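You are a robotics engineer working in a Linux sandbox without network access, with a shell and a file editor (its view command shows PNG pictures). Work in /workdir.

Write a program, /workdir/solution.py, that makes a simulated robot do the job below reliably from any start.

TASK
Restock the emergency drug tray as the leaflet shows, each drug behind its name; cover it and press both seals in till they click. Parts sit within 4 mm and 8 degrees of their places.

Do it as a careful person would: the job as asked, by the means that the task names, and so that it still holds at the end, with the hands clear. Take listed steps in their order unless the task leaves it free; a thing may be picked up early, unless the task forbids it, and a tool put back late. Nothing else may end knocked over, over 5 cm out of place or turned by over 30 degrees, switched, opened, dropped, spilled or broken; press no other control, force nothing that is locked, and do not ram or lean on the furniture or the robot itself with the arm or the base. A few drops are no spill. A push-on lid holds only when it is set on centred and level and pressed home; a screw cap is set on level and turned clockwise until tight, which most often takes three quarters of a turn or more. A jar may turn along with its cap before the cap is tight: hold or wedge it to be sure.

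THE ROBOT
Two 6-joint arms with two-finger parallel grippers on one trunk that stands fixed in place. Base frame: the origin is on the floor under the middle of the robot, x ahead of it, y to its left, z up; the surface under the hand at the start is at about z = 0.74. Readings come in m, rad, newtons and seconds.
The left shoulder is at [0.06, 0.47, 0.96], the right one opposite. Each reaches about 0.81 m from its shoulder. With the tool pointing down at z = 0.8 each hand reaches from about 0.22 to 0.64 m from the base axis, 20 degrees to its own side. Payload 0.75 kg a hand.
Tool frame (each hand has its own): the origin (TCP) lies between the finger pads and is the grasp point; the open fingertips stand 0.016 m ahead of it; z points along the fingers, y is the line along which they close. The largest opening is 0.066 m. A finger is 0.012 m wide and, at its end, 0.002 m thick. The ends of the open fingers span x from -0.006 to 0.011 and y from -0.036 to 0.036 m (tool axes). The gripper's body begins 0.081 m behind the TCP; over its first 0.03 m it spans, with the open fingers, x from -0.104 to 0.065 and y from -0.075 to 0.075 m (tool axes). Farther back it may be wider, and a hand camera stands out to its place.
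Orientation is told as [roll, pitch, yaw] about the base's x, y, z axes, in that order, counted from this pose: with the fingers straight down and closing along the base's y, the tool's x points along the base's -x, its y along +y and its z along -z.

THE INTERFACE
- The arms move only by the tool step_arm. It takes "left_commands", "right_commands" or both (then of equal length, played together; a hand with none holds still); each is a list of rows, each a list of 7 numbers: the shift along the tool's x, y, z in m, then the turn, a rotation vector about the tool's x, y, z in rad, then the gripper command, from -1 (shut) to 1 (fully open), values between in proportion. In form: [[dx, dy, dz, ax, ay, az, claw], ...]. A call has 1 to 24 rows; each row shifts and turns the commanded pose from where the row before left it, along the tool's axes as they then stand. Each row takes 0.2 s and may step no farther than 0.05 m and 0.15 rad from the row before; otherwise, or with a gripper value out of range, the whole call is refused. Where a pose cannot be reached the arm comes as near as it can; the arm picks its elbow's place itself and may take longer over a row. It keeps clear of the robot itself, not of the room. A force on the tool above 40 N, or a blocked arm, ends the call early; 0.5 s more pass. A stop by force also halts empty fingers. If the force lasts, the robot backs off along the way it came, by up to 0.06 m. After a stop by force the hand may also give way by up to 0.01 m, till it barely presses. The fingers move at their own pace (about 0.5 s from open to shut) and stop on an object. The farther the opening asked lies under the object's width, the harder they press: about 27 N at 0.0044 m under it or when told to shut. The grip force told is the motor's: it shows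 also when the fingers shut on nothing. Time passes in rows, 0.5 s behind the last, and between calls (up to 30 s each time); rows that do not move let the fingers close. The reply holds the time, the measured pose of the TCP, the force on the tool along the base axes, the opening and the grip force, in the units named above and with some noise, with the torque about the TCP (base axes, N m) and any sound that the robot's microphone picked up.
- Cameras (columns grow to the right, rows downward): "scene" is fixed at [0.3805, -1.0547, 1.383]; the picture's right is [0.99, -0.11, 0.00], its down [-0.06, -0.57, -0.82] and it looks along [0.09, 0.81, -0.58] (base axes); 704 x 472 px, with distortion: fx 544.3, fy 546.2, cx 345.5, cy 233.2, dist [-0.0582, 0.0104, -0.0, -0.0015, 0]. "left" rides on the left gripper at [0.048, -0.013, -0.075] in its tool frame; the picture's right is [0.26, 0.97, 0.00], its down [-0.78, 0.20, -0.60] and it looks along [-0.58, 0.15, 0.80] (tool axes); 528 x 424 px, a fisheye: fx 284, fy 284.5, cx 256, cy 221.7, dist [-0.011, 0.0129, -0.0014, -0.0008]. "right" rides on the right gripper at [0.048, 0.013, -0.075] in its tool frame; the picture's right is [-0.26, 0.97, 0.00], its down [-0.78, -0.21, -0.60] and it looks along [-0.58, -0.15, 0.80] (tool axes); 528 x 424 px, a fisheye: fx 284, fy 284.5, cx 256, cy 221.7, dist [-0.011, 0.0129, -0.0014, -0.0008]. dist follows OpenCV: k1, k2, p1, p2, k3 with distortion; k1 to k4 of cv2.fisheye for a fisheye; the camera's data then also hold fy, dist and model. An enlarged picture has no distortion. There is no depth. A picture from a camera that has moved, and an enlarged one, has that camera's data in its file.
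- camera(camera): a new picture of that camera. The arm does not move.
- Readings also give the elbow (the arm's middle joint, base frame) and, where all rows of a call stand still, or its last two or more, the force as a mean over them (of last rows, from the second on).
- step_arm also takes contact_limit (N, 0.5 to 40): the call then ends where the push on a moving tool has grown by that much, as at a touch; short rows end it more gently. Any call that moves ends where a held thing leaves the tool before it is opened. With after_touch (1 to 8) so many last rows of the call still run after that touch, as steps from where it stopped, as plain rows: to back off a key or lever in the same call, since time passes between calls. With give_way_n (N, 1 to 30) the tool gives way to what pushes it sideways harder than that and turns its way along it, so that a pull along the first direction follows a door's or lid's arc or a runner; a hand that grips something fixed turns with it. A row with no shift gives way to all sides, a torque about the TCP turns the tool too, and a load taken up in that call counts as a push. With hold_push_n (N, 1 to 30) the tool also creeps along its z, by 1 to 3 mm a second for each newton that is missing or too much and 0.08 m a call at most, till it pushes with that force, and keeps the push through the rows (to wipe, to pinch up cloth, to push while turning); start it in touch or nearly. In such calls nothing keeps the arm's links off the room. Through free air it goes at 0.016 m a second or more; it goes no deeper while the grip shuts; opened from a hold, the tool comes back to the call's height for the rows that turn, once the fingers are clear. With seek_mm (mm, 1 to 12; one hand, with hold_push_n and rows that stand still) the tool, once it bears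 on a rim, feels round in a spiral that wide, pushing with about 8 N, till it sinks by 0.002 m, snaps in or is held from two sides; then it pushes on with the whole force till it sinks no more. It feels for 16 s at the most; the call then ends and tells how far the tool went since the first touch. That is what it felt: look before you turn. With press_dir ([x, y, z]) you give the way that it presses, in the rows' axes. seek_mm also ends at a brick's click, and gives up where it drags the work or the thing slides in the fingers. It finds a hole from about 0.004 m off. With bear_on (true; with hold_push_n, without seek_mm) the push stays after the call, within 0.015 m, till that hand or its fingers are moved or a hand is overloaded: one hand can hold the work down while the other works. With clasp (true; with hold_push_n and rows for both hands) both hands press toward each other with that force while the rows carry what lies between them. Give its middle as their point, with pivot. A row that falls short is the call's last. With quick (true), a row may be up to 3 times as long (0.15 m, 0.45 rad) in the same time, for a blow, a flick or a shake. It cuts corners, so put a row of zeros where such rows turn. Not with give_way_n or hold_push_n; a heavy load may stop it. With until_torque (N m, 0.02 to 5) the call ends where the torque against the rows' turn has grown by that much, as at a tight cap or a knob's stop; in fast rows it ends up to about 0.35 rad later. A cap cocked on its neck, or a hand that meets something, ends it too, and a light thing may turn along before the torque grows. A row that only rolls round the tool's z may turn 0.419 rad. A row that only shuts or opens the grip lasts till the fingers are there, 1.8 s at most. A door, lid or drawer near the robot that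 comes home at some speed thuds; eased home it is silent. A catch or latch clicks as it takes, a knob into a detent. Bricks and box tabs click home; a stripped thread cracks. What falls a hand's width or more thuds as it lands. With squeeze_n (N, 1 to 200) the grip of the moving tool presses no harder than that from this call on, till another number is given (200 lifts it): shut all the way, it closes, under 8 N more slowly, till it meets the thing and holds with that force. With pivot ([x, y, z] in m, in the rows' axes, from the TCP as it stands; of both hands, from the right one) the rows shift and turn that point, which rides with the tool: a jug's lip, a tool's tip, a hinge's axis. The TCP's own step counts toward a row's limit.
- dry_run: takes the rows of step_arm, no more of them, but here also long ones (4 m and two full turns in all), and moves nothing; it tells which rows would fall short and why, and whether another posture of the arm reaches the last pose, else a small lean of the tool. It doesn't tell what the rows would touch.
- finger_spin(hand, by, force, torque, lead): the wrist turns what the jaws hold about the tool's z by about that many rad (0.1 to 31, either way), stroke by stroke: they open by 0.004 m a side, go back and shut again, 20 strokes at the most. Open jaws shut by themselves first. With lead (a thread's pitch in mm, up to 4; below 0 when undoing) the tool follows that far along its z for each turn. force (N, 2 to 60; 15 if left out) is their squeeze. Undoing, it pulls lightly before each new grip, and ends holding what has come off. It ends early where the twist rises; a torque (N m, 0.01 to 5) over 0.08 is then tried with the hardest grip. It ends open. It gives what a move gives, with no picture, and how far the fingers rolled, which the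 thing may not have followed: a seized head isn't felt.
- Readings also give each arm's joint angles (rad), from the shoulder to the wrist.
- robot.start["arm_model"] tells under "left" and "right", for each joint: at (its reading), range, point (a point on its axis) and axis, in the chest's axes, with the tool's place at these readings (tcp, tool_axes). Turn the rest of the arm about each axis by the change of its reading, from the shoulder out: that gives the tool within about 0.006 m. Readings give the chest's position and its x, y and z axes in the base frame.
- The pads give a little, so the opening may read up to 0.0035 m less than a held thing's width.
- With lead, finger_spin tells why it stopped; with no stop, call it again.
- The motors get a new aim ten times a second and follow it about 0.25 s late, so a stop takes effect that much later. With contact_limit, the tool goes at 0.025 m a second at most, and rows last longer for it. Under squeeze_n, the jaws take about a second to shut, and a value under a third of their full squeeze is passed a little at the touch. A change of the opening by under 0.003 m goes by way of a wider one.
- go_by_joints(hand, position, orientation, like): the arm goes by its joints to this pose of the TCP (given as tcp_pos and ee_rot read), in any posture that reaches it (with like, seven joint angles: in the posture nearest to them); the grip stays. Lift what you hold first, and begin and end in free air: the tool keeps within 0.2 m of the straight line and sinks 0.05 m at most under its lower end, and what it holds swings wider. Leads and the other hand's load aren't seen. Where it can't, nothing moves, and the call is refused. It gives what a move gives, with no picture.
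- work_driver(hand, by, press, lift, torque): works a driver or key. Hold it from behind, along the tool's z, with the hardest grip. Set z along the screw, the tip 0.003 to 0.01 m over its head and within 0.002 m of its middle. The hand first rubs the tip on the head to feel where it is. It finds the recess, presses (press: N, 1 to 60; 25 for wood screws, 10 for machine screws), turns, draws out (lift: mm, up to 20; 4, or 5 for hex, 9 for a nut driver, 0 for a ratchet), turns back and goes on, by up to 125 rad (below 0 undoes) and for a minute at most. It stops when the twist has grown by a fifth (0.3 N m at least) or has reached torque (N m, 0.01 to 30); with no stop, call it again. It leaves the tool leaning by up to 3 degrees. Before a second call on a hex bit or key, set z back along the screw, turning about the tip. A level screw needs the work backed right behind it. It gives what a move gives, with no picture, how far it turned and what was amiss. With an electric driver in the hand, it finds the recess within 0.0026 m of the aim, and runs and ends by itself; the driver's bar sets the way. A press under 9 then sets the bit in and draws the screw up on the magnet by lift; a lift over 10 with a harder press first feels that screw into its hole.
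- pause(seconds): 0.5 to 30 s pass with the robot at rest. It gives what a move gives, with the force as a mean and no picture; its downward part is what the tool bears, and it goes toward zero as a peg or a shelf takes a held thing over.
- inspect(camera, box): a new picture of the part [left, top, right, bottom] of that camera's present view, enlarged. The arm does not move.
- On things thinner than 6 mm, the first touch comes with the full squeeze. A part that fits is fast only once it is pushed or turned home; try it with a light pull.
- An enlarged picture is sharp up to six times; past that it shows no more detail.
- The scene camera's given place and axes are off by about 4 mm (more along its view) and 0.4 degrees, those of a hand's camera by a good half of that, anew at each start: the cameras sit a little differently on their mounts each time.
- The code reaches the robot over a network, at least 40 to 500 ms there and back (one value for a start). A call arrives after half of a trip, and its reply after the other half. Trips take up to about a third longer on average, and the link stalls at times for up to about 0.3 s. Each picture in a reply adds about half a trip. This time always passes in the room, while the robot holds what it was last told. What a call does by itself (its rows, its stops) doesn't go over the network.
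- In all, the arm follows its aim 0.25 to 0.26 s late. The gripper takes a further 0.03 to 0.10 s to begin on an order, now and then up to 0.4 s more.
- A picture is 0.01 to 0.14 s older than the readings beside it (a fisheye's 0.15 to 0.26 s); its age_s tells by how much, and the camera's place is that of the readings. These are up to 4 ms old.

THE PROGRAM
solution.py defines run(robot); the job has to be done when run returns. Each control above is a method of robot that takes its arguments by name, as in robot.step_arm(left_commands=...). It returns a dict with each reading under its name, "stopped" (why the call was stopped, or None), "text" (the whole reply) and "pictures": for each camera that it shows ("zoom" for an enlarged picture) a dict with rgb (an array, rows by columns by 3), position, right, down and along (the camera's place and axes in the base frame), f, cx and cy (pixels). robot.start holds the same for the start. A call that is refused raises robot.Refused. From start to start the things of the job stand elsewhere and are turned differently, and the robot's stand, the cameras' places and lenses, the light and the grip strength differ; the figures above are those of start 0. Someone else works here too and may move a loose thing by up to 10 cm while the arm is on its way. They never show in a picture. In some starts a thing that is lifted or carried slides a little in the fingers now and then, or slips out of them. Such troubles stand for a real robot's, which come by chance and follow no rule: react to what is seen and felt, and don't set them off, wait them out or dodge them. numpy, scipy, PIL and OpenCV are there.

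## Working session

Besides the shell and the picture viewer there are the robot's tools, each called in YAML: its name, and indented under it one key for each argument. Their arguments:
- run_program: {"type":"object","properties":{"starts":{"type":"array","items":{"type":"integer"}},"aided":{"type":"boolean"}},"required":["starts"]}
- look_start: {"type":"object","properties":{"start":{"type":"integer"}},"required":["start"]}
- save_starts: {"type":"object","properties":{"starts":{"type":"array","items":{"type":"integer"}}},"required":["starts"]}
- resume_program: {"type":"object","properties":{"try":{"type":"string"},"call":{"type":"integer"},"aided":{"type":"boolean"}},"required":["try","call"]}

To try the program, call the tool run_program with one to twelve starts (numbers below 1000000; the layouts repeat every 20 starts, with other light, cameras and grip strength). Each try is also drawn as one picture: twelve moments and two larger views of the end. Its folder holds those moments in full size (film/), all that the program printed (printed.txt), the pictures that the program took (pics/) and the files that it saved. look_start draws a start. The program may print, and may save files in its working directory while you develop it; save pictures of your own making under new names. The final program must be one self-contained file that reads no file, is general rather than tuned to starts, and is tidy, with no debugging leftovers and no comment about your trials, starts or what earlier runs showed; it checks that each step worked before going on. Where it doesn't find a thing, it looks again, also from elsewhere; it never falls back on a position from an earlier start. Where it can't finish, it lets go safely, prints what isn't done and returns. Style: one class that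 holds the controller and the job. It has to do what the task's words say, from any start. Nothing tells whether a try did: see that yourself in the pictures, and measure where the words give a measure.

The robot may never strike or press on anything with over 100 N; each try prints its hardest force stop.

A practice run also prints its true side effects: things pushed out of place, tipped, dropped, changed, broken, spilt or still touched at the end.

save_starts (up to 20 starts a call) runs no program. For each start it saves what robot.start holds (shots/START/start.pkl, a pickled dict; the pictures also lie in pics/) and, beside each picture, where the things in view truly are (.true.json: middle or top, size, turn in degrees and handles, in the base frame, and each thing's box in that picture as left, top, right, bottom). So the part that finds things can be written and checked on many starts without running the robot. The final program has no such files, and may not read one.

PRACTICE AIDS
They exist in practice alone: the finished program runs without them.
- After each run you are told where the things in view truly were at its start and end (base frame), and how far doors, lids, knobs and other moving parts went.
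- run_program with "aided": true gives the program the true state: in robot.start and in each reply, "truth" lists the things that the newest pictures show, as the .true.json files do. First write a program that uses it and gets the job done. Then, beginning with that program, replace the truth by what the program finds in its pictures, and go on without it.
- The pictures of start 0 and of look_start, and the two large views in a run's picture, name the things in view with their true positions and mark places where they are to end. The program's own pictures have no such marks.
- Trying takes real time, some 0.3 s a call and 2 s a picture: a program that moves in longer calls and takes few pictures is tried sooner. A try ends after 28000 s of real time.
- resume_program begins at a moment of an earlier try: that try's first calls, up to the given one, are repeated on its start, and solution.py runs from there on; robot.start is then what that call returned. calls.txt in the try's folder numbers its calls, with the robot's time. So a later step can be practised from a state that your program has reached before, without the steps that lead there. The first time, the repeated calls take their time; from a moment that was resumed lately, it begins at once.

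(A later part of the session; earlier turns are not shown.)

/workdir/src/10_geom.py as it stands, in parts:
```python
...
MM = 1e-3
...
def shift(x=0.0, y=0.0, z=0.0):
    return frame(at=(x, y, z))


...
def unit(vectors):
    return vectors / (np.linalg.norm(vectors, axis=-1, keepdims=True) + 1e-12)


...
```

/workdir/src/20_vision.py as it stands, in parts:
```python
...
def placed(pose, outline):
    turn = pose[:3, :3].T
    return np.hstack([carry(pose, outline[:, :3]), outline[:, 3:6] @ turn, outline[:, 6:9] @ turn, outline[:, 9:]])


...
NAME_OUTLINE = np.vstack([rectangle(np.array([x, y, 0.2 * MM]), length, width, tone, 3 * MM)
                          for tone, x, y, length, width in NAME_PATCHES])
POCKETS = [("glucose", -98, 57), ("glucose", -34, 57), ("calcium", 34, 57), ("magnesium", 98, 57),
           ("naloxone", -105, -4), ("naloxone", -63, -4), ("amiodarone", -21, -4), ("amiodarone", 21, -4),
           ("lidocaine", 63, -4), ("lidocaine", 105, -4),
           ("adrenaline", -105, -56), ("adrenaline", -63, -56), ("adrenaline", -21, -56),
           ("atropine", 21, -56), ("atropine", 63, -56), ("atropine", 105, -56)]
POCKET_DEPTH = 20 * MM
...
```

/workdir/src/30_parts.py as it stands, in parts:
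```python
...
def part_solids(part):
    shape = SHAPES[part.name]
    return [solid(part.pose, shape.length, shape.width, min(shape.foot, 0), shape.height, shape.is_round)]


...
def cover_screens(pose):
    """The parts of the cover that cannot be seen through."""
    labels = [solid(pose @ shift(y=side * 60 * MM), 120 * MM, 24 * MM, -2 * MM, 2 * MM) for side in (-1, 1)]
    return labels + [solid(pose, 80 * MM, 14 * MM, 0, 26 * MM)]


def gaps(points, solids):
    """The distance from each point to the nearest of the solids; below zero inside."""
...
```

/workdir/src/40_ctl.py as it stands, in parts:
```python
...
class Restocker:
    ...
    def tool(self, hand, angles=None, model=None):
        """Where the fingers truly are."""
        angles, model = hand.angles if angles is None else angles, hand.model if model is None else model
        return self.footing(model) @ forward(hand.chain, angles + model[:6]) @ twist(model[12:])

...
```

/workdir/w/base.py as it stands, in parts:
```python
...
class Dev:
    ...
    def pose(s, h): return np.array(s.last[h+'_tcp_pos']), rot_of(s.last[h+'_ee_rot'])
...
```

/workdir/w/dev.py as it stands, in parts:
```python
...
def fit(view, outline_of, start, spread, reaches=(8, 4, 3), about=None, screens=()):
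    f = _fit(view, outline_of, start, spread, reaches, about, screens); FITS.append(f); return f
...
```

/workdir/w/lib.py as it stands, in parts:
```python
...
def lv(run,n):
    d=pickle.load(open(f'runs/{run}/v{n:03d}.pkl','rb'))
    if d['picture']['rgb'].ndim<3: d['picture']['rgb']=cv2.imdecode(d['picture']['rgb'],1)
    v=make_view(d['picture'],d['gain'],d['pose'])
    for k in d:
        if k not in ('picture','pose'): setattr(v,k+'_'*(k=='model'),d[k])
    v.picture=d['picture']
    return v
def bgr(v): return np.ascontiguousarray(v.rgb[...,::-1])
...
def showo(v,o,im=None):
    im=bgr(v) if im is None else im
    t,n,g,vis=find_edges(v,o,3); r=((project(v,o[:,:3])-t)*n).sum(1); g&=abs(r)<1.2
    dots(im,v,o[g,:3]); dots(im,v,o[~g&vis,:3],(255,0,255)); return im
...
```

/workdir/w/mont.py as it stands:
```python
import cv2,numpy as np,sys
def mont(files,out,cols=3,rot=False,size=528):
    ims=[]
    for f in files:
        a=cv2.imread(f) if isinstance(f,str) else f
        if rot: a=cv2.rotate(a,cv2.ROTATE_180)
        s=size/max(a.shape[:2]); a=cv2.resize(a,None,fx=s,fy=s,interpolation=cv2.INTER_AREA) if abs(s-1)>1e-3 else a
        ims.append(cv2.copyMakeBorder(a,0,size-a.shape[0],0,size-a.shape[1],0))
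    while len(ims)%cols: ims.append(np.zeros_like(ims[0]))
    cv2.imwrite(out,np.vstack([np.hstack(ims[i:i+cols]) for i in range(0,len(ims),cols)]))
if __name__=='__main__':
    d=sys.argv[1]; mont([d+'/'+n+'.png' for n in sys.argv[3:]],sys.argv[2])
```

run_program:
  starts: [35,36,37,38,39,40,41,42,43,44,45,46]
  aided: true

```text
start 35: the program ran to its end; ended at 877 s after 515 calls; force stops 0; side effects: none; picture: runs/018_start35/film.png
truly, at the start (base frame, m): emergency drug tray middle [0.442, -0.251, 0.757], turned -90.0 degrees; adrenaline vial middle [0.383, -0.026, 0.772], turned -115.0 degrees; adrenaline vial middle [0.328, 0.028, 0.772], turned -78.0 degrees; adrenaline vial middle [0.438, 0.082, 0.772], turned -91.0 degrees; atropine vial middle [0.383, 0.136, 0.772], turned -104.0 degrees; atropine vial middle [0.438, -0.026, 0.772], turned -67.0 degrees; atropine vial middle [0.328, 0.136, 0.772], turned -80.0 degrees; naloxone vial middle [0.383, 0.082, 0.772], turned -93.0 degrees; naloxone vial middle [0.438, 0.028, 0.772], turned -106.0 degrees; amiodarone vial middle [0.328, -0.026, 0.772], turned -69.0 degrees; amiodarone vial middle [0.438, 0.136, 0.772], turned -82.0 degrees; lidocaine vial middle [0.328, 0.082, 0.772], turned -95.0 degrees; lidocaine vial middle [0.383, 0.028, 0.772], turned -108.0 degrees; glucose vial middle [0.503, 0.127, 0.782], turned -98.0 degrees; calcium carton middle [0.573, 0.125, 0.779], turned -85.0 degrees; glucose vial middle [0.503, 0.052, 0.782], turned -78.0 degrees
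truly, at the end (base frame, m): emergency drug tray middle [0.442, -0.251, 0.757], turned -90.0 degrees; adrenaline vial middle [0.386, -0.146, 0.78], turned -114.0 degrees; adrenaline vial middle [0.386, -0.188, 0.78], turned -56.0 degrees; adrenaline vial middle [0.386, -0.23, 0.78], turned -90.0 degrees; atropine vial middle [0.386, -0.355, 0.78], turned -105.0 degrees; atropine vial middle [0.385, -0.272, 0.78], turned -46.0 degrees; atropine vial middle [0.387, -0.315, 0.78], turned -78.0 degrees; naloxone vial middle [0.437, -0.189, 0.78], turned -93.0 degrees; naloxone vial middle [0.438, -0.146, 0.78], turned -105.0 degrees; amiodarone vial middle [0.438, -0.23, 0.78], turned -68.0 degrees; amiodarone vial middle [0.438, -0.271, 0.78], turned -53.0 degrees; lidocaine vial middle [0.439, -0.313, 0.78], turned -94.0 degrees; lidocaine vial middle [0.437, -0.356, 0.78], turned -97.0 degrees; glucose vial middle [0.499, -0.217, 0.79], turned -88.0 degrees; calcium carton middle [0.499, -0.285, 0.787], turned -90.0 degrees; glucose vial middle [0.499, -0.152, 0.79], turned -78.0 degrees
The tray is stocked, covered and sealed.

start 36: the program ran to its end; ended at 820 s after 524 calls; force stops 0; side effects: none; picture: runs/018_start36/film.png
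truly, at the start (base frame, m): emergency drug tray middle [0.483, -0.24, 0.757], turned -87.0 degrees; adrenaline vial middle [0.383, -0.026, 0.772], turned -115.0 degrees; adrenaline vial middle [0.328, 0.028, 0.772], turned -78.0 degrees; adrenaline vial middle [0.438, 0.082, 0.772], turned -91.0 degrees; atropine vial middle [0.383, 0.136, 0.772], turned -104.0 degrees; atropine vial middle [0.438, -0.026, 0.772], turned -67.0 degrees; atropine vial middle [0.328, 0.136, 0.772], turned -80.0 degrees; naloxone vial middle [0.383, 0.082, 0.772], turned -93.0 degrees; naloxone vial middle [0.438, 0.028, 0.772], turned -106.0 degrees; amiodarone vial middle [0.328, -0.026, 0.772], turned -69.0 degrees; amiodarone vial middle [0.438, 0.136, 0.772], turned -82.0 degrees; lidocaine vial middle [0.328, 0.082, 0.772], turned -95.0 degrees; lidocaine vial middle [0.383, 0.028, 0.772], turned -108.0 degrees; glucose vial middle [0.503, 0.127, 0.782], turned -98.0 degrees; calcium carton middle [0.573, 0.125, 0.779], turned -85.0 degrees; glucose vial middle [0.503, 0.052, 0.782], turned -78.0 degrees
truly, at the end (base frame, m): emergency drug tray middle [0.483, -0.24, 0.757], turned -87.0 degrees; adrenaline vial middle [0.421, -0.138, 0.78], turned -113.0 degrees; adrenaline vial middle [0.424, -0.18, 0.78], turned -54.0 degrees; adrenaline vial middle [0.427, -0.222, 0.78], turned -88.0 degrees; atropine vial middle [0.433, -0.347, 0.78], turned -101.0 degrees; atropine vial middle [0.429, -0.263, 0.78], turned -44.0 degrees; atropine vial middle [0.431, -0.305, 0.78], turned -76.0 degrees; naloxone vial middle [0.477, -0.177, 0.78], turned -110.0 degrees; naloxone vial middle [0.474, -0.136, 0.78], turned -103.0 degrees; amiodarone vial middle [0.478, -0.219, 0.78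], turned -55.0 degrees; amiodarone vial middle [0.481, -0.261, 0.78], turned -34.0 degrees; lidocaine vial middle [0.482, -0.302, 0.78], turned -86.0 degrees; lidocaine vial middle [0.485, -0.344, 0.78], turned -94.0 degrees; glucose vial middle [0.538, -0.203, 0.79], turned -84.0 degrees; calcium carton middle [0.542, -0.27, 0.787], turned -87.0 degrees; glucose vial middle [0.536, -0.139, 0.79], turned -73.0 degrees
Trouble: a seal did not click home
Trouble: a seal did not click home
Trouble: a seal did not click home
Trouble: a seal did not click home
Not done: a seal into its lug

start 37: the program ran to its end; ended at 1069 s after 603 calls; force stops 0; side effects: none; picture: runs/018_start37/film.png
truly, at the start (base frame, m): emergency drug tray middle [0.502, -0.243, 0.757], turned -95.0 degrees; adrenaline vial middle [0.383, -0.026, 0.772], turned -115.0 degrees; adrenaline vial middle [0.328, 0.028, 0.772], turned -78.0 degrees; adrenaline vial middle [0.438, 0.082, 0.772], turned -91.0 degrees; atropine vial middle [0.383, 0.136, 0.772], turned -104.0 degrees; atropine vial middle [0.438, -0.026, 0.772], turned -67.0 degrees; atropine vial middle [0.328, 0.136, 0.772], turned -80.0 degrees; naloxone vial middle [0.383, 0.082, 0.772], turned -93.0 degrees; naloxone vial middle [0.438, 0.028, 0.772], turned -106.0 degrees; amiodarone vial middle [0.328, -0.026, 0.772], turned -69.0 degrees; amiodarone vial middle [0.438, 0.136, 0.772], turned -82.0 degrees; lidocaine vial middle [0.328, 0.082, 0.772], turned -95.0 degrees; lidocaine vial middle [0.383, 0.028, 0.772], turned -108.0 degrees; glucose vial middle [0.503, 0.127, 0.782], turned -98.0 degrees; calcium carton middle [0.573, 0.125, 0.779], turned -85.0 degrees; glucose vial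 middle [0.503, 0.052, 0.782], turned -78.0 degrees
truly, at the end (base frame, m): emergency drug tray middle [0.502, -0.243, 0.757], turned -95.0 degrees; adrenaline vial middle [0.455, -0.133, 0.78], turned -121.0 degrees; adrenaline vial middle [0.452, -0.175, 0.78], turned -62.0 degrees; adrenaline vial middle [0.448, -0.216, 0.78], turned -96.0 degrees; atropine vial middle [0.437, -0.342, 0.78], turned -110.0 degrees; atropine vial middle [0.445, -0.259, 0.78], turned -53.0 degrees; atropine vial middle [0.442, -0.3, 0.78], turned -84.0 degrees; naloxone vial middle [0.504, -0.18, 0.78], turned -98.0 degrees; naloxone vial middle [0.507, -0.138, 0.78], turned -112.0 degrees; amiodarone vial middle [0.499, -0.222, 0.78], turned -64.0 degrees; amiodarone vial middle [0.496, -0.264, 0.78], turned -68.0 degrees; lidocaine vial middle [0.493, -0.306, 0.78], turned -100.0 degrees; lidocaine vial middle [0.49, -0.348, 0.78], turned -103.0 degrees; glucose vial middle [0.562, -0.214, 0.79], turned -93.0 degrees; calcium carton middle [0.557, -0.281, 0.787], turned -95.0 degrees; glucose vial middle [0.567, -0.15, 0.79], turned -83.0 degrees
Trouble: the cover does not go into its place
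Trouble: the cover does not go into its place
Trouble: the cover does not go into its place
Trouble: the cover does not go into its place
Not done: the cover onto the tray, a seal into its lug, a seal into its lug

start 38: the program ran to its end; ended at 1150 s after 604 calls; force stops 0; side effects: none; picture: runs/018_start38/film.png
truly, at the start (base frame, m): emergency drug tray middle [0.48, -0.244, 0.757], turned -91.0 degrees; adrenaline vial middle [0.383, -0.026, 0.772], turned -115.0 degrees; adrenaline vial middle [0.328, 0.028, 0.772], turned -78.0 degrees; adrenaline vial middle [0.438, 0.082, 0.772], turned -91.0 degrees; atropine vial middle [0.383, 0.136, 0.772], turned -104.0 degrees; atropine vial middle [0.438, -0.026, 0.772], turned -67.0 degrees; atropine vial middle [0.328, 0.136, 0.772], turned -80.0 degrees; naloxone vial middle [0.383, 0.082, 0.772], turned -93.0 degrees; naloxone vial middle [0.438, 0.028, 0.772], turned -106.0 degrees; amiodarone vial middle [0.328, -0.026, 0.772], turned -69.0 degrees; amiodarone vial middle [0.438, 0.136, 0.772], turned -82.0 degrees; lidocaine vial middle [0.328, 0.082, 0.772], turned -95.0 degrees; lidocaine vial middle [0.383, 0.028, 0.772], turned -108.0 degrees; glucose vial middle [0.503, 0.127, 0.782], turned -98.0 degrees; calcium carton middle [0.573, 0.125, 0.779], turned -85.0 degrees; glucose vial middle [0.503, 0.052, 0.782], turned -78.0 degrees
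truly, at the end (base frame, m): emergency drug tray middle [0.48, -0.244, 0.757], turned -91.0 degrees; adrenaline vial middle [0.426, -0.138, 0.78], turned -116.0 degrees; adrenaline vial middle [0.424, -0.18, 0.78], turned -58.0 degrees; adrenaline vial middle [0.424, -0.223, 0.78], turned -92.0 degrees; atropine vial middle [0.423, -0.347, 0.78], turned -107.0 degrees; atropine vial middle [0.424, -0.263, 0.78], turned -48.0 degrees; atropine vial middle [0.423, -0.306, 0.78], turned -80.0 degrees; naloxone vial middle [0.478, -0.181, 0.78], turned -124.0 degrees; naloxone vial middle [0.478, -0.138, 0.78], turned -107.0 degrees; amiodarone vial middle [0.476, -0.222, 0.78], turned -59.0 degrees; amiodarone vial middle [0.476, -0.264, 0.78], turned -80.0 degrees; lidocaine vial middle [0.475, -0.307, 0.78], turned -96.0 degrees; lidocaine vial middle [0.476, -0.348, 0.78], turned -99.0 degrees; glucose vial middle [0.538, -0.21, 0.79], turned -88.0 degrees; calcium carton middle [0.536, -0.279, 0.787], turned -91.0 degrees; glucose vial middle [0.538, -0.145, 0.79], turned -78.0 degrees
Trouble: the cover does not go into its place
Trouble: the cover does not go into its place
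Trouble: the cover does not go into its place
Trouble: the cover does not go into its place
Not done: the cover onto the tray, a seal into its lug, a seal into its lug

start 39: the program ran to its end; ended at 1074 s after 559 calls; force stops 0; side effects: none; picture: runs/018_start39/film.png
truly, at the start (base frame, m): emergency drug tray middle [0.467, -0.269, 0.757], turned -89.0 degrees; adrenaline vial middle [0.383, -0.026, 0.772], turned -115.0 degrees; adrenaline vial middle [0.328, 0.028, 0.772], turned -78.0 degrees; adrenaline vial middle [0.438, 0.082, 0.772], turned -91.0 degrees; atropine vial middle [0.383, 0.136, 0.772], turned -104.0 degrees; atropine vial middle [0.438, -0.026, 0.772], turned -67.0 degrees; atropine vial middle [0.328, 0.136, 0.772], turned -80.0 degrees; naloxone vial middle [0.383, 0.082, 0.772], turned -93.0 degrees; naloxone vial middle [0.438, 0.028, 0.772], turned -106.0 degrees; amiodarone vial middle [0.328, -0.026, 0.772], turned -69.0 degrees; amiodarone vial middle [0.438, 0.136, 0.772], turned -82.0 degrees; lidocaine vial middle [0.328, 0.082, 0.772], turned -95.0 degrees; lidocaine vial middle [0.383, 0.028, 0.772], turned -108.0 degrees; glucose vial middle [0.503, 0.127, 0.782], turned -98.0 degrees; calcium carton middle [0.573, 0.125, 0.779], turned -85.0 degrees; glucose vial middle [0.503, 0.052, 0.782], turned -78.0 degrees
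truly, at the end (base frame, m): emergency drug tray middle [0.467, -0.269, 0.757], turned -89.0 degrees; adrenaline vial middle [0.41, -0.165, 0.78], turned -115.0 degrees; adrenaline vial middle [0.41, -0.206, 0.78], turned -57.0 degrees; adrenaline vial middle [0.41, -0.249, 0.78], turned -90.0 degrees; atropine vial middle [0.414, -0.375, 0.78], turned -101.0 degrees; atropine vial middle [0.411, -0.29, 0.78], turned -46.0 degrees; atropine vial middle [0.412, -0.332, 0.78], turned -79.0 degrees; naloxone vial middle [0.462, -0.205, 0.78], turned -131.0 degrees; naloxone vial middle [0.461, -0.164, 0.78], turned -105.0 degrees; amiodarone vial middle [0.462, -0.248, 0.78], turned -57.0 degrees; amiodarone vial middle [0.463, -0.29, 0.78], turned -61.0 degrees; lidocaine vial middle [0.463, -0.331, 0.78], turned -94.0 degrees; lidocaine vial middle [0.464, -0.373, 0.78], turned -97.0 degrees; glucose vial middle [0.523, -0.233, 0.79], turned -86.0 degrees; calcium carton middle [0.524, -0.301, 0.787], turned -89.0 degrees; glucose vial middle [0.522, -0.169, 0.79], turned -77.0 degrees
Trouble: the cover does not go into its place
The tray is stocked, covered and sealed.

start 40: the program ran to its end; ended at 919 s after 485 calls; force stops 0; side effects: none; picture: runs/018_start40/film.png
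truly, at the start (base frame, m): emergency drug tray middle [0.503, -0.254, 0.757], turned -98.0 degrees; adrenaline vial middle [0.383, -0.026, 0.772], turned -115.0 degrees; adrenaline vial middle [0.328, 0.028, 0.772], turned -78.0 degrees; adrenaline vial middle [0.438, 0.082, 0.772], turned -91.0 degrees; atropine vial middle [0.383, 0.136, 0.772], turned -104.0 degrees; atropine vial middle [0.438, -0.026, 0.772], turned -67.0 degrees; atropine vial middle [0.328, 0.136, 0.772], turned -80.0 degrees; naloxone vial middle [0.383, 0.082, 0.772], turned -93.0 degrees; naloxone vial middle [0.438, 0.028, 0.772], turned -106.0 degrees; amiodarone vial middle [0.328, -0.026, 0.772], turned -69.0 degrees; amiodarone vial middle [0.438, 0.136, 0.772], turned -82.0 degrees; lidocaine vial middle [0.328, 0.082, 0.772], turned -95.0 degrees; lidocaine vial middle [0.383, 0.028, 0.772], turned -108.0 degrees; glucose vial middle [0.503, 0.127, 0.782], turned -98.0 degrees; calcium carton middle [0.573, 0.125, 0.779], turned -85.0 degrees; glucose vial middle [0.503, 0.052, 0.782], turned -78.0 degrees
truly, at the end (base frame, m): emergency drug tray middle [0.503, -0.254, 0.757], turned -98.0 degrees; adrenaline vial middle [0.462, -0.142, 0.78], turned -123.0 degrees; adrenaline vial middle [0.456, -0.183, 0.78], turned -65.0 degrees; adrenaline vial middle [0.451, -0.225, 0.78], turned -98.0 degrees; atropine vial middle [0.433, -0.349, 0.78], turned -111.0 degrees; atropine vial middle [0.445, -0.266, 0.78], turned -55.0 degrees; atropine vial middle [0.44, -0.308, 0.78], turned -88.0 degrees; naloxone vial middle [0.507, -0.19, 0.78], turned -121.0 degrees; naloxone vial middle [0.514, -0.15, 0.78], turned -113.0 degrees; amiodarone vial middle [0.502, -0.231, 0.78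], turned -67.0 degrees; amiodarone vial middle [0.496, -0.274, 0.78], turned -71.0 degrees; lidocaine vial middle [0.49, -0.315, 0.78], turned -102.0 degrees; lidocaine vial middle [0.486, -0.358, 0.78], turned -107.0 degrees; glucose vial middle [0.564, -0.227, 0.79], turned -95.0 degrees; calcium carton middle [0.555, -0.294, 0.787], turned -98.0 degrees; glucose vial middle [0.573, -0.165, 0.79], turned -86.0 degrees
Trouble: something is in the left hand's way
Trouble: the left hand does not get to [0.36 0.09 0.97]
Trouble: something is in the left hand's way
Trouble: the left hand does not get to [0.36 0.09 0.97]
Not done: a seal into its lug, a seal into its lug

start 41: the program ran to its end; ended at 1103 s after 582 calls; force stops 0; side effects: none; picture: runs/018_start41/film.png
truly, at the start (base frame, m): emergency drug tray middle [0.475, -0.274, 0.757], turned -87.0 degrees; adrenaline vial middle [0.383, -0.026, 0.772], turned -115.0 degrees; adrenaline vial middle [0.328, 0.028, 0.772], turned -78.0 degrees; adrenaline vial middle [0.438, 0.082, 0.772], turned -91.0 degrees; atropine vial middle [0.383, 0.136, 0.772], turned -104.0 degrees; atropine vial middle [0.438, -0.026, 0.772], turned -67.0 degrees; atropine vial middle [0.328, 0.136, 0.772], turned -80.0 degrees; naloxone vial middle [0.383, 0.082, 0.772], turned -93.0 degrees; naloxone vial middle [0.438, 0.028, 0.772], turned -106.0 degrees; amiodarone vial middle [0.328, -0.026, 0.772], turned -69.0 degrees; amiodarone vial middle [0.438, 0.136, 0.772], turned -82.0 degrees; lidocaine vial middle [0.328, 0.082, 0.772], turned -95.0 degrees; lidocaine vial middle [0.383, 0.028, 0.772], turned -108.0 degrees; glucose vial middle [0.503, 0.127, 0.782], turned -98.0 degrees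; calcium carton middle [0.573, 0.125, 0.779], turned -85.0 degrees; glucose vial middle [0.503, 0.052, 0.782], turned -78.0 degrees
truly, at the end (base frame, m): emergency drug tray middle [0.475, -0.274, 0.757], turned -87.0 degrees; adrenaline vial middle [0.413, -0.172, 0.78], turned -111.0 degrees; adrenaline vial middle [0.415, -0.213, 0.78], turned -53.0 degrees; adrenaline vial middle [0.418, -0.256, 0.78], turned -87.0 degrees; atropine vial middle [0.426, -0.381, 0.78], turned -99.0 degrees; atropine vial middle [0.42, -0.298, 0.78], turned -43.0 degrees; atropine vial middle [0.423, -0.339, 0.78], turned -75.0 degrees; naloxone vial middle [0.467, -0.211, 0.78], turned -89.0 degrees; naloxone vial middle [0.465, -0.169, 0.78], turned -102.0 degrees; amiodarone vial middle [0.469, -0.253, 0.78], turned -55.0 degrees; amiodarone vial middle [0.472, -0.294, 0.78], turned -58.0 degrees; lidocaine vial middle [0.475, -0.337, 0.78], turned -90.0 degrees; lidocaine vial middle [0.477, -0.378, 0.78], turned -79.0 degrees; glucose vial middle [0.53, -0.237, 0.79], turned -84.0 degrees; calcium carton middle [0.533, -0.304, 0.787], turned -87.0 degrees; glucose vial middle [0.527, -0.172, 0.79], turned -74.0 degrees
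Trouble: the glucose is no longer where it was
Trouble: the seal does not go into its place
The tray is stocked, covered and sealed.

start 42: the program ran to its end; ended at 848 s after 498 calls; force stops 0; side effects: none; picture: runs/018_start42/film.png
truly, at the start (base frame, m): emergency drug tray middle [0.499, -0.261, 0.757], turned -90.0 degrees; adrenaline vial middle [0.383, -0.026, 0.772], turned -115.0 degrees; adrenaline vial middle [0.328, 0.028, 0.772], turned -78.0 degrees; adrenaline vial middle [0.438, 0.082, 0.772], turned -91.0 degrees; atropine vial middle [0.383, 0.136, 0.772], turned -104.0 degrees; atropine vial middle [0.438, -0.026, 0.772], turned -67.0 degrees; atropine vial middle [0.328, 0.136, 0.772], turned -80.0 degrees; naloxone vial middle [0.383, 0.082, 0.772], turned -93.0 degrees; naloxone vial middle [0.438, 0.028, 0.772], turned -106.0 degrees; amiodarone vial middle [0.328, -0.026, 0.772], turned -69.0 degrees; amiodarone vial middle [0.438, 0.136, 0.772], turned -82.0 degrees; lidocaine vial middle [0.328, 0.082, 0.772], turned -95.0 degrees; lidocaine vial middle [0.383, 0.028, 0.772], turned -108.0 degrees; glucose vial middle [0.503, 0.127, 0.782], turned -98.0 degrees; calcium carton middle [0.573, 0.125, 0.779], turned -85.0 degrees; glucose vial middle [0.503, 0.052, 0.782], turned -78.0 degrees
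truly, at the end (base frame, m): emergency drug tray middle [0.499, -0.261, 0.757], turned -90.0 degrees; adrenaline vial middle [0.443, -0.156, 0.78], turned -115.0 degrees; adrenaline vial middle [0.443, -0.198, 0.78], turned -58.0 degrees; adrenaline vial middle [0.443, -0.24, 0.78], turned -90.0 degrees; atropine vial middle [0.442, -0.365, 0.78], turned -104.0 degrees; atropine vial middle [0.443, -0.282, 0.78], turned -51.0 degrees; atropine vial middle [0.442, -0.325, 0.78], turned -80.0 degrees; naloxone vial middle [0.495, -0.199, 0.78], turned -94.0 degrees; naloxone vial middle [0.496, -0.156, 0.78], turned -106.0 degrees; amiodarone vial middle [0.494, -0.24, 0.78], turned -59.0 degrees; amiodarone vial middle [0.496, -0.282, 0.78], turned -63.0 degrees; lidocaine vial middle [0.494, -0.324, 0.78], turned -95.0 degrees; lidocaine vial middle [0.495, -0.366, 0.78], turned -98.0 degrees; glucose vial middle [0.556, -0.227, 0.79], turned -88.0 degrees; calcium carton middle [0.557, -0.295, 0.787], turned -90.0 degrees; glucose vial middle [0.557, -0.164, 0.79], turned -75.0 degrees
The tray is stocked, covered and sealed.

start 43: the program ran to its end; ended at 893 s after 519 calls; force stops 0; side effects: none; picture: runs/018_start43/film.png
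truly, at the start (base frame, m): emergency drug tray middle [0.459, -0.256, 0.757], turned -94.0 degrees; adrenaline vial middle [0.383, -0.026, 0.772], turned -115.0 degrees; adrenaline vial middle [0.328, 0.028, 0.772], turned -78.0 degrees; adrenaline vial middle [0.438, 0.082, 0.772], turned -91.0 degrees; atropine vial middle [0.383, 0.136, 0.772], turned -104.0 degrees; atropine vial middle [0.438, -0.026, 0.772], turned -67.0 degrees; atropine vial middle [0.328, 0.136, 0.772], turned -80.0 degrees; naloxone vial middle [0.383, 0.082, 0.772], turned -93.0 degrees; naloxone vial middle [0.438, 0.028, 0.772], turned -106.0 degrees; amiodarone vial middle [0.328, -0.026, 0.772], turned -69.0 degrees; amiodarone vial middle [0.438, 0.136, 0.772], turned -82.0 degrees; lidocaine vial middle [0.328, 0.082, 0.772], turned -95.0 degrees; lidocaine vial middle [0.383, 0.028, 0.772], turned -108.0 degrees; glucose vial middle [0.503, 0.127, 0.782], turned -98.0 degrees; calcium carton middle [0.573, 0.125, 0.779], turned -85.0 degrees; glucose vial middle [0.503, 0.052, 0.782], turned -78.0 degrees
truly, at the end (base frame, m): emergency drug tray middle [0.459, -0.256, 0.757], turned -94.0 degrees; adrenaline vial middle [0.409, -0.146, 0.78], turned -118.0 degrees; adrenaline vial middle [0.407, -0.188, 0.78], turned -61.0 degrees; adrenaline vial middle [0.405, -0.231, 0.78], turned -94.0 degrees; atropine vial middle [0.396, -0.356, 0.78], turned -106.0 degrees; atropine vial middle [0.401, -0.272, 0.78], turned -50.0 degrees; atropine vial middle [0.398, -0.314, 0.78], turned -83.0 degrees; naloxone vial middle [0.459, -0.192, 0.78], turned -136.0 degrees; naloxone vial middle [0.461, -0.15, 0.78], turned -109.0 degrees; amiodarone vial middle [0.455, -0.235,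 0.78], turned -62.0 degrees; amiodarone vial middle [0.454, -0.276, 0.78], turned -65.0 degrees; lidocaine vial middle [0.451, -0.318, 0.78], turned -98.0 degrees; lidocaine vial middle [0.447, -0.36, 0.78], turned -111.0 degrees; glucose vial middle [0.517, -0.225, 0.79], turned -91.0 degrees; calcium carton middle [0.513, -0.293, 0.787], turned -94.0 degrees; glucose vial middle [0.522, -0.161, 0.79], turned -81.0 degrees
The tray is stocked, covered and sealed.

start 44: the program ran to its end; ended at 334 s after 193 calls; force stops 0; side effects: none; picture: runs/018_start44/film.png
truly, at the start (base frame, m): emergency drug tray middle [0.479, -0.244, 0.757], turned -88.0 degrees; adrenaline vial middle [0.383, -0.026, 0.772], turned -115.0 degrees; adrenaline vial middle [0.328, 0.028, 0.772], turned -78.0 degrees; adrenaline vial middle [0.438, 0.082, 0.772], turned -91.0 degrees; atropine vial middle [0.383, 0.136, 0.772], turned -104.0 degrees; atropine vial middle [0.438, -0.026, 0.772], turned -67.0 degrees; atropine vial middle [0.328, 0.136, 0.772], turned -80.0 degrees; naloxone vial middle [0.383, 0.082, 0.772], turned -93.0 degrees; naloxone vial middle [0.438, 0.028, 0.772], turned -106.0 degrees; amiodarone vial middle [0.328, -0.026, 0.772], turned -69.0 degrees; amiodarone vial middle [0.438, 0.136, 0.772], turned -82.0 degrees; lidocaine vial middle [0.328, 0.082, 0.772], turned -95.0 degrees; lidocaine vial middle [0.383, 0.028, 0.772], turned -108.0 degrees; glucose vial middle [0.503, 0.127, 0.782], turned -98.0 degrees; calcium carton middle [0.573, 0.125, 0.779], turned -85.0 degrees; glucose vial middle [0.503, 0.052, 0.782], turned -78.0 degrees
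truly, at the end (base frame, m): emergency drug tray middle [0.479, -0.244, 0.757], turned -88.0 degrees; adrenaline vial middle [0.383, -0.026, 0.772], turned -115.0 degrees; adrenaline vial middle [0.328, 0.028, 0.772], turned -78.0 degrees; adrenaline vial middle [0.438, 0.082, 0.772], turned -91.0 degrees; atropine vial middle [0.383, 0.136, 0.772], turned -104.0 degrees; atropine vial middle [0.438, -0.026, 0.772], turned -67.0 degrees; atropine vial middle [0.328, 0.136, 0.772], turned -80.0 degrees; naloxone vial middle [0.383, 0.082, 0.772], turned -93.0 degrees; naloxone vial middle [0.438, 0.028, 0.772], turned -106.0 degrees; amiodarone vial middle [0.328, -0.026, 0.772], turned -69.0 degrees; amiodarone vial middle [0.438, 0.136, 0.772], turned -82.0 degrees; lidocaine vial middle [0.328, 0.082, 0.772], turned -95.0 degrees; lidocaine vial middle [0.383, 0.028, 0.772], turned -108.0 degrees; glucose vial middle [0.532, -0.146, 0.79], turned -97.0 degrees; calcium carton middle [0.573, 0.125, 0.779], turned -85.0 degrees; glucose vial middle [0.542, 0.044, 0.77], turned -115.0 degrees
Trouble: the glucose slipped out of the fingers
Trouble: no glucose is to be seen
Trouble: no glucose is to be seen
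Trouble: no glucose is to be seen
Trouble: no glucose is to be seen
Not done: glucose into its pocket, calcium into its pocket, magnesium into its pocket, naloxone into its pocket, naloxone into its pocket, amiodarone into its pocket, amiodarone into its pocket, lidocaine into its pocket, lidocaine into its pocket, adrenaline into its pocket, adrenaline into its pocket, adrenaline into its pocket, atropine into its pocket, atropine into its pocket, atropine into its pocket, the cover onto the tray, a seal into its lug, a seal into its lug

start 45: the program ran to its end; ended at 989 s after 565 calls; force stops 1, the hardest at 43 N; side effects: none; picture: runs/018_start45/film.png
truly, at the start (base frame, m): emergency drug tray middle [0.447, -0.264, 0.757], turned -76.0 degrees; adrenaline vial middle [0.383, -0.026, 0.772], turned -115.0 degrees; adrenaline vial middle [0.328, 0.028, 0.772], turned -78.0 degrees; adrenaline vial middle [0.438, 0.082, 0.772], turned -91.0 degrees; atropine vial middle [0.383, 0.136, 0.772], turned -104.0 degrees; atropine vial middle [0.438, -0.026, 0.772], turned -67.0 degrees; atropine vial middle [0.328, 0.136, 0.772], turned -80.0 degrees; naloxone vial middle [0.383, 0.082, 0.772], turned -93.0 degrees; naloxone vial middle [0.438, 0.028, 0.772], turned -106.0 degrees; amiodarone vial middle [0.328, -0.026, 0.772], turned -69.0 degrees; amiodarone vial middle [0.438, 0.136, 0.772], turned -82.0 degrees; lidocaine vial middle [0.328, 0.082, 0.772], turned -95.0 degrees; lidocaine vial middle [0.383, 0.028, 0.772], turned -108.0 degrees; glucose vial middle [0.503, 0.127, 0.782], turned -98.0 degrees; calcium carton middle [0.573, 0.125, 0.779], turned -85.0 degrees; glucose vial middle [0.503, 0.052, 0.782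], turned -78.0 degrees
truly, at the end (base frame, m): emergency drug tray middle [0.447, -0.264, 0.757], turned -76.0 degrees; adrenaline vial middle [0.367, -0.177, 0.78], turned -101.0 degrees; adrenaline vial middle [0.378, -0.217, 0.78], turned -43.0 degrees; adrenaline vial middle [0.388, -0.258, 0.78], turned -76.0 degrees; atropine vial middle [0.419, -0.379, 0.78], turned -90.0 degrees; atropine vial middle [0.398, -0.299, 0.78], turned -33.0 degrees; atropine vial middle [0.407, -0.339, 0.78], turned -66.0 degrees; naloxone vial middle [0.428, -0.204, 0.78], turned -79.0 degrees; naloxone vial middle [0.417, -0.164, 0.78], turned -92.0 degrees; amiodarone vial middle [0.438, -0.244, 0.78], turned -45.0 degrees; amiodarone vial middle [0.448, -0.285, 0.78], turned -38.0 degrees; lidocaine vial middle [0.459, -0.326, 0.78], turned -80.0 degrees; lidocaine vial middle [0.47, -0.368, 0.78], turned -84.0 degrees; glucose vial middle [0.494, -0.218, 0.79], turned -74.0 degrees; calcium carton middle [0.511, -0.284, 0.787], turned -76.0 degrees; glucose vial middle [0.479, -0.156, 0.79], turned -64.0 degrees
Trouble: a seal did not click home
Trouble: a seal did not click home
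Trouble: the right hand was stopped: stopped in row 2 (right hand): the force on the tool passed its limit at 43 N (the readings are from after the stop); the commanded pose is now the measured one
The tray is stocked, covered and sealed.

start 46: the program ran to its end; ended at 980 s after 553 calls; force stops 1, the hardest at 42 N; side effects: none; picture: runs/018_start46/film.png
truly, at the start (base frame, m): emergency drug tray middle [0.46, -0.252, 0.757], turned -90.0 degrees; adrenaline vial middle [0.383, -0.026, 0.772], turned -115.0 degrees; adrenaline vial middle [0.328, 0.028, 0.772], turned -78.0 degrees; adrenaline vial middle [0.438, 0.082, 0.772], turned -91.0 degrees; atropine vial middle [0.383, 0.136, 0.772], turned -104.0 degrees; atropine vial middle [0.438, -0.026, 0.772], turned -67.0 degrees; atropine vial middle [0.328, 0.136, 0.772], turned -80.0 degrees; naloxone vial middle [0.383, 0.082, 0.772], turned -93.0 degrees; naloxone vial middle [0.438, 0.028, 0.772], turned -106.0 degrees; amiodarone vial middle [0.328, -0.026, 0.772], turned -69.0 degrees; amiodarone vial middle [0.438, 0.136, 0.772], turned -82.0 degrees; lidocaine vial middle [0.328, 0.082, 0.772], turned -95.0 degrees; lidocaine vial middle [0.383, 0.028, 0.772], turned -108.0 degrees; glucose vial middle [0.503, 0.127, 0.782], turned -98.0 degrees; calcium carton middle [0.573, 0.125, 0.779], turned -85.0 degrees; glucose vial middle [0.503, 0.052, 0.782], turned -78.0 degrees
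truly, at the end (base frame, m): emergency drug tray middle [0.46, -0.252, 0.757], turned -90.0 degrees; adrenaline vial middle [0.405, -0.147, 0.78], turned -116.0 degrees; adrenaline vial middle [0.405, -0.188, 0.78], turned -58.0 degrees; adrenaline vial middle [0.404, -0.231, 0.78], turned -93.0 degrees; atropine vial middle [0.405, -0.356, 0.78], turned -103.0 degrees; atropine vial middle [0.404, -0.272, 0.78], turned -51.0 degrees; atropine vial middle [0.404, -0.314, 0.78], turned -79.0 degrees; naloxone vial middle [0.457, -0.189, 0.78], turned -96.0 degrees; naloxone vial middle [0.456, -0.147, 0.78], turned -116.0 degrees; amiodarone vial middle [0.456, -0.231, 0.78], turned -56.0 degrees; amiodarone vial middle [0.456, -0.273, 0.78], turned -62.0 degrees; lidocaine vial middle [0.456, -0.314, 0.78], turned -89.0 degrees; lidocaine vial middle [0.456, -0.356, 0.78], turned -108.0 degrees; glucose vial middle [0.517, -0.219, 0.79], turned -86.0 degrees; calcium carton middle [0.517, -0.285, 0.787], turned -90.0 degrees; glucose vial middle [0.518, -0.154, 0.79], turned -78.0 degrees
Trouble: a seal did not click home
Trouble: a seal did not click home
Trouble: a seal did not click home
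Trouble: the right hand was stopped: stopped in row 2 (right hand): the force on the tool passed its limit at 42 N (the readings are from after the stop); the commanded pose is now the measured one
Not done: a seal into its lug
```

```bash
cd /workdir
for s in 37 39; do sed -n '/seize right cover/,$p' runs/018_start$s/out.txt | head -17 | cut -c1-150; done; for d in runs/018*; do echo -n "${d: -2} "; sed -n '/seize right cover/,/inserted cover/p' $d/out.txt | grep glide | head -3 | sed 's/.*glide//' | tr '\n' '|'; echo; done
```

```text
[415 t735 v71] seize right cover [ 434.2 -568.5  827.8] tilt 0.1 head 0.0 gap 15.0 moved [-0.4  0.2 -0.9]
[419 t742 v72]   load 1 181 0.72 [-0.2 -0.3  0.1] [-0.1  0.1  0.1]
[419 t742 v72]   tray 221 0.54 [0.5 0.1 0.1] [-0.  0. -0.]
[423 t750 v74]   load 1 181 0.72 [-0.  0. -0.] [ 0.1 -0.   0. ]
[423 t750 v74]   tray 219 0.54 [-0.1  0.2  0.3] [-0. -0.  0.]
[427 t757 v76]   load 1 178 0.71 [-0.   0.1 -0. ] [ 0.1 -0.   0.1]
[427 t757 v76]   tray 223 0.54 [-0.3  0.4  0.1] [-0.   0.  -0.1]
[431 t765 v78]   load 1 180 0.72 [-0.   0.1 -0. ] [ 0.1 -0.   0. ]
[431 t765 v78]   tray 223 0.54 [-0.3 -0.3 -0. ] [-0.   0.   0.2]
[435 t773 v80]   load 1 182 0.73 [-0.   0.1 -0. ] [ 0.1 -0.   0. ]
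[435 t773 v80]   tray 217 0.53 [0.  0.2 0.1] [ 0. -0.  0.]
[439 t780 v82]   load 1 189 0.76 [-0.1  0.1 -0. ] [ 0.1 -0.   0. ]
[439 t780 v82]   tray 220 0.54 [-0.1 -0.1  0.2] [0.  0.  0.1]
[445 t792 v85]   load 1 196 0.78 [-0.   0.1 -0. ] [ 0.1 -0.  -0. ]
[445 t792 v85]   tray 224 0.55 [-0.5 -0.1  0.1] [-0.  -0.  -0.1]
[447 t796 v86] TROUBLE the cover does not go into its place | succeeds work put_cover insert
[451 t802 v87]   load 1 193 0.83 [-0. -0. -0.] [ 0.   0.  -0.1]
[413 t785 v71] seize right cover [ 449.6 -587.5  827.6] tilt 0.1 head 0.04 gap 15.4 moved [ 0.1 -0.1 -1. ]
[417 t793 v72]   load 1 193 0.8 [ 0.3 -0.5 -0.5] [-0.8  0.   0.2]
[417 t793 v72]   tray 222 0.54 [ 0.1 -0.1  0.3] [-0.1  0.1  0. ]
[421 t801 v74]   load 1 191 0.81 [-0.1  0.1 -0. ] [-0. -0.  0.]
[421 t801 v74]   tray 220 0.54 [-0.7  1.   0.4] [-0.   0.1  0.1]
[425 t810 v76]   load 1 191 0.81 [-0.1  0.  -0. ] [ 0. -0. -0.]
[425 t810 v76]   tray 222 0.55 [-0.1  0.4  0.2] [-0.1  0.1  0. ]
[429 t819 v78]   load 1 192 0.81 [-0.1 -0.  -0. ] [ 0.1 -0.  -0. ]
[429 t819 v78]   tray 221 0.54 [-0.4  0.6  0.3] [-0.   0.1  0.1]
[433 t828 v80]   load 1 193 0.81 [-0.1  0.   0. ] [ 0. -0.  0.]
[433 t828 v80]   tray 218 0.54 [-0.4  0.5  0.1] [-0.1  0.1  0. ]
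[437 t837 v82]   load 1 192 0.8 [-0.1 -0.  -0. ] [ 0.1  0.  -0. ]
[437 t837 v82]   tray 216 0.54 [-0.8  0.5  0.2] [-0.1  0.1  0.1]
[441 t846 v84]   load 1 194 0.81 [-0.1  0.  -0. ] [ 0. -0. -0.]
[441 t846 v84]   tray 218 0.54 [-0.2  0.1  0.3] [-0.1  0.1  0. ]
[443 t850 v85] TROUBLE the cover does not go into its place | succeeds work put_cover insert
[447 t857 v86]   load 1 194 0.84 [-0.  0. -0.] [-0.  0.  0.]
35  [0.  0.3 0.7] F [0.9, 0.0, 0.5]|
36  [ 0.7 -0.2 -0.3] F [0.3, 0.7, -0.2]|
37  [1.1 0.7 0.4] F [1.1, -1.3, 3.7]| [1.4 0.9 0.5] F [0.7, -0.7, 3.3]| [1.2 0.2 0.8] F [1.2, -1.0, 2.3]|
38  [ 2.7  2.  -0.3] F [1.2, -1.1, 3.7]| [ 0.7  1.4 -0.5] F [1.3, -1.2, 2.5]| [-0.4  1.6 -0.1] F [1.7, -0.6, 3.1]|
39  [-0.3  0.7 -0. ] F [0.1, -0.8, 3.7]| [-0.1  0.8  0.1] F [1.5, 0.4, 0.4]|
40  [ 0.5  0.6 -0.1] F [0.9, 0.7, 0.0]|
41  [0.2 0.5 0.1] F [0.5, -0.4, 0.2]|
42  [ 0.4 -0.5  1.5] F [1.3, 0.4, -0.1]|
43  [ 1.4  2.6 -0.9] F [2.2, 1.1, 0.3]|
44 
45  [ 0.6  0.1 -0.7] F [0.8, 1.0, -0.7]|
46  [-0.1  1.3 -1. ] F [0.7, -0.2, -0.6]|
```

```bash
cd /workdir; cat > w/c9.py <<'E'
exec(open('w/lib.py').read())
ims=[]
for run,n in (('018_start37',72),('018_start35',70)):
    v=lv(run,n)
    while v.load!='cover': n+=1; v=lv(run,n)
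    if run[-1]=='5': v=lv(run,n+1)
    im=bgr(v); sl={p:shift(p[1]*MM,p[2]*MM,-POCKET_DEPTH) for p in POCKETS}
    scr=[part_solids(Record(name=p[0],pose=v.tray@sl[p]))[0] for p in POCKETS]+cover_screens(v.tool@v.hold)
    f=fit(v,lambda e:NAME_OUTLINE,v.tray,[4,4,2,.5,.5,1.5],(16,10,6,4,3),screens=scr); print(f.count,f.share)
    o=placed(f.pose,NAME_OUTLINE); eye=v.pose[:3,3]; P=o[:,:3]
    vis=gaps(P[:,None]+unit(eye-P)[:,None]*np.arange(4,130,4)[:,None]*MM,scr).min(1)>.5*MM
    showo(v,o[vis],im); ims.append(cv2.resize(im,(780,780)))
cv2.imwrite('w/a.png',np.hstack(ims))
E
python3 w/c9.py; for d in runs/018*; do echo -n "${d: -2} "; sed -n '/seize right cover/,$p' $d/out.txt | grep -E "  tray|cover sits" | awk '{printf "%s/%s ", $(NF>12?5:5),$6}' | cut -c1-170; echo; done
```

```text
221 0.5364077669902912
236 0.540045766590389
35 214/0.53 248/0.58 132/0.67 sits/True 276/0.64 73/0.86 112/0.97 115/1.0 269/0.63 143/0.73 103/0.9 101/0.9 

36 225/0.55 122/0.63 sits/True 296/0.64 83/0.83 107/0.98 109/0.99 271/0.65 142/0.76 111/0.92 102/0.94 106/0.96 104/0.95 104/0.95 107/0.94 110/0.97 105/0.95 

37 221/0.54 219/0.54 223/0.54 223/0.54 217/0.53 220/0.54 224/0.55 222/0.54 223/0.54 223/0.55 219/0.53 220/0.54 221/0.54 222/0.54 216/0.53 214/0.53 213/0.53 218/0.54 213/0.53

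38 212/0.52 216/0.52 217/0.53 212/0.52 212/0.52 209/0.51 210/0.52 208/0.51 207/0.51 208/0.52 203/0.52 205/0.52 208/0.52 208/0.52 208/0.52 214/0.52 215/0.53 214/0.53 212/0.52

39 222/0.54 220/0.54 222/0.55 221/0.54 218/0.54 216/0.54 218/0.54 215/0.54 221/0.55 224/0.55 125/0.68 sits/True 133/0.49 189/0.62 66/0.58 184/0.61 72/0.6 109/0.99 101/0.99 2

40 225/0.55 223/0.54 226/0.54 231/0.56 120/0.59 sits/True 

41 228/0.55 119/0.64 sits/True 126/0.49 128/0.48 129/0.49 117/0.44 126/0.47 130/0.49 125/0.47 207/0.67 112/0.61 104/1.0 106/1.0 256/0.63 161/0.87 109/0.92 107/0.94 

42 224/0.55 131/0.68 sits/True 226/0.67 157/0.89 104/1.0 97/1.0 221/0.57 164/0.93 106/0.93 98/0.93 

43 214/0.53 220/0.55 219/0.55 216/0.55 218/0.55 120/0.64 sits/True 225/0.62 106/0.83 102/1.0 89/1.0 215/0.56 150/0.94 104/0.93 104/0.94 

44 
45 253/0.6 136/0.67 sits/True 158/0.56 74/0.7 107/1.0 104/1.0 225/0.64 66/0.78 109/1.0 113/1.0 109/1.0 110/1.0 109/1.0 106/1.0 97/1.0 

46 227/0.56 117/0.67 sits/True 241/0.64 90/0.93 103/1.0 98/1.0 287/0.68 73/0.81 110/0.97 107/0.97 103/0.97 111/0.97 107/0.97 107/0.97 110/0.98 
```

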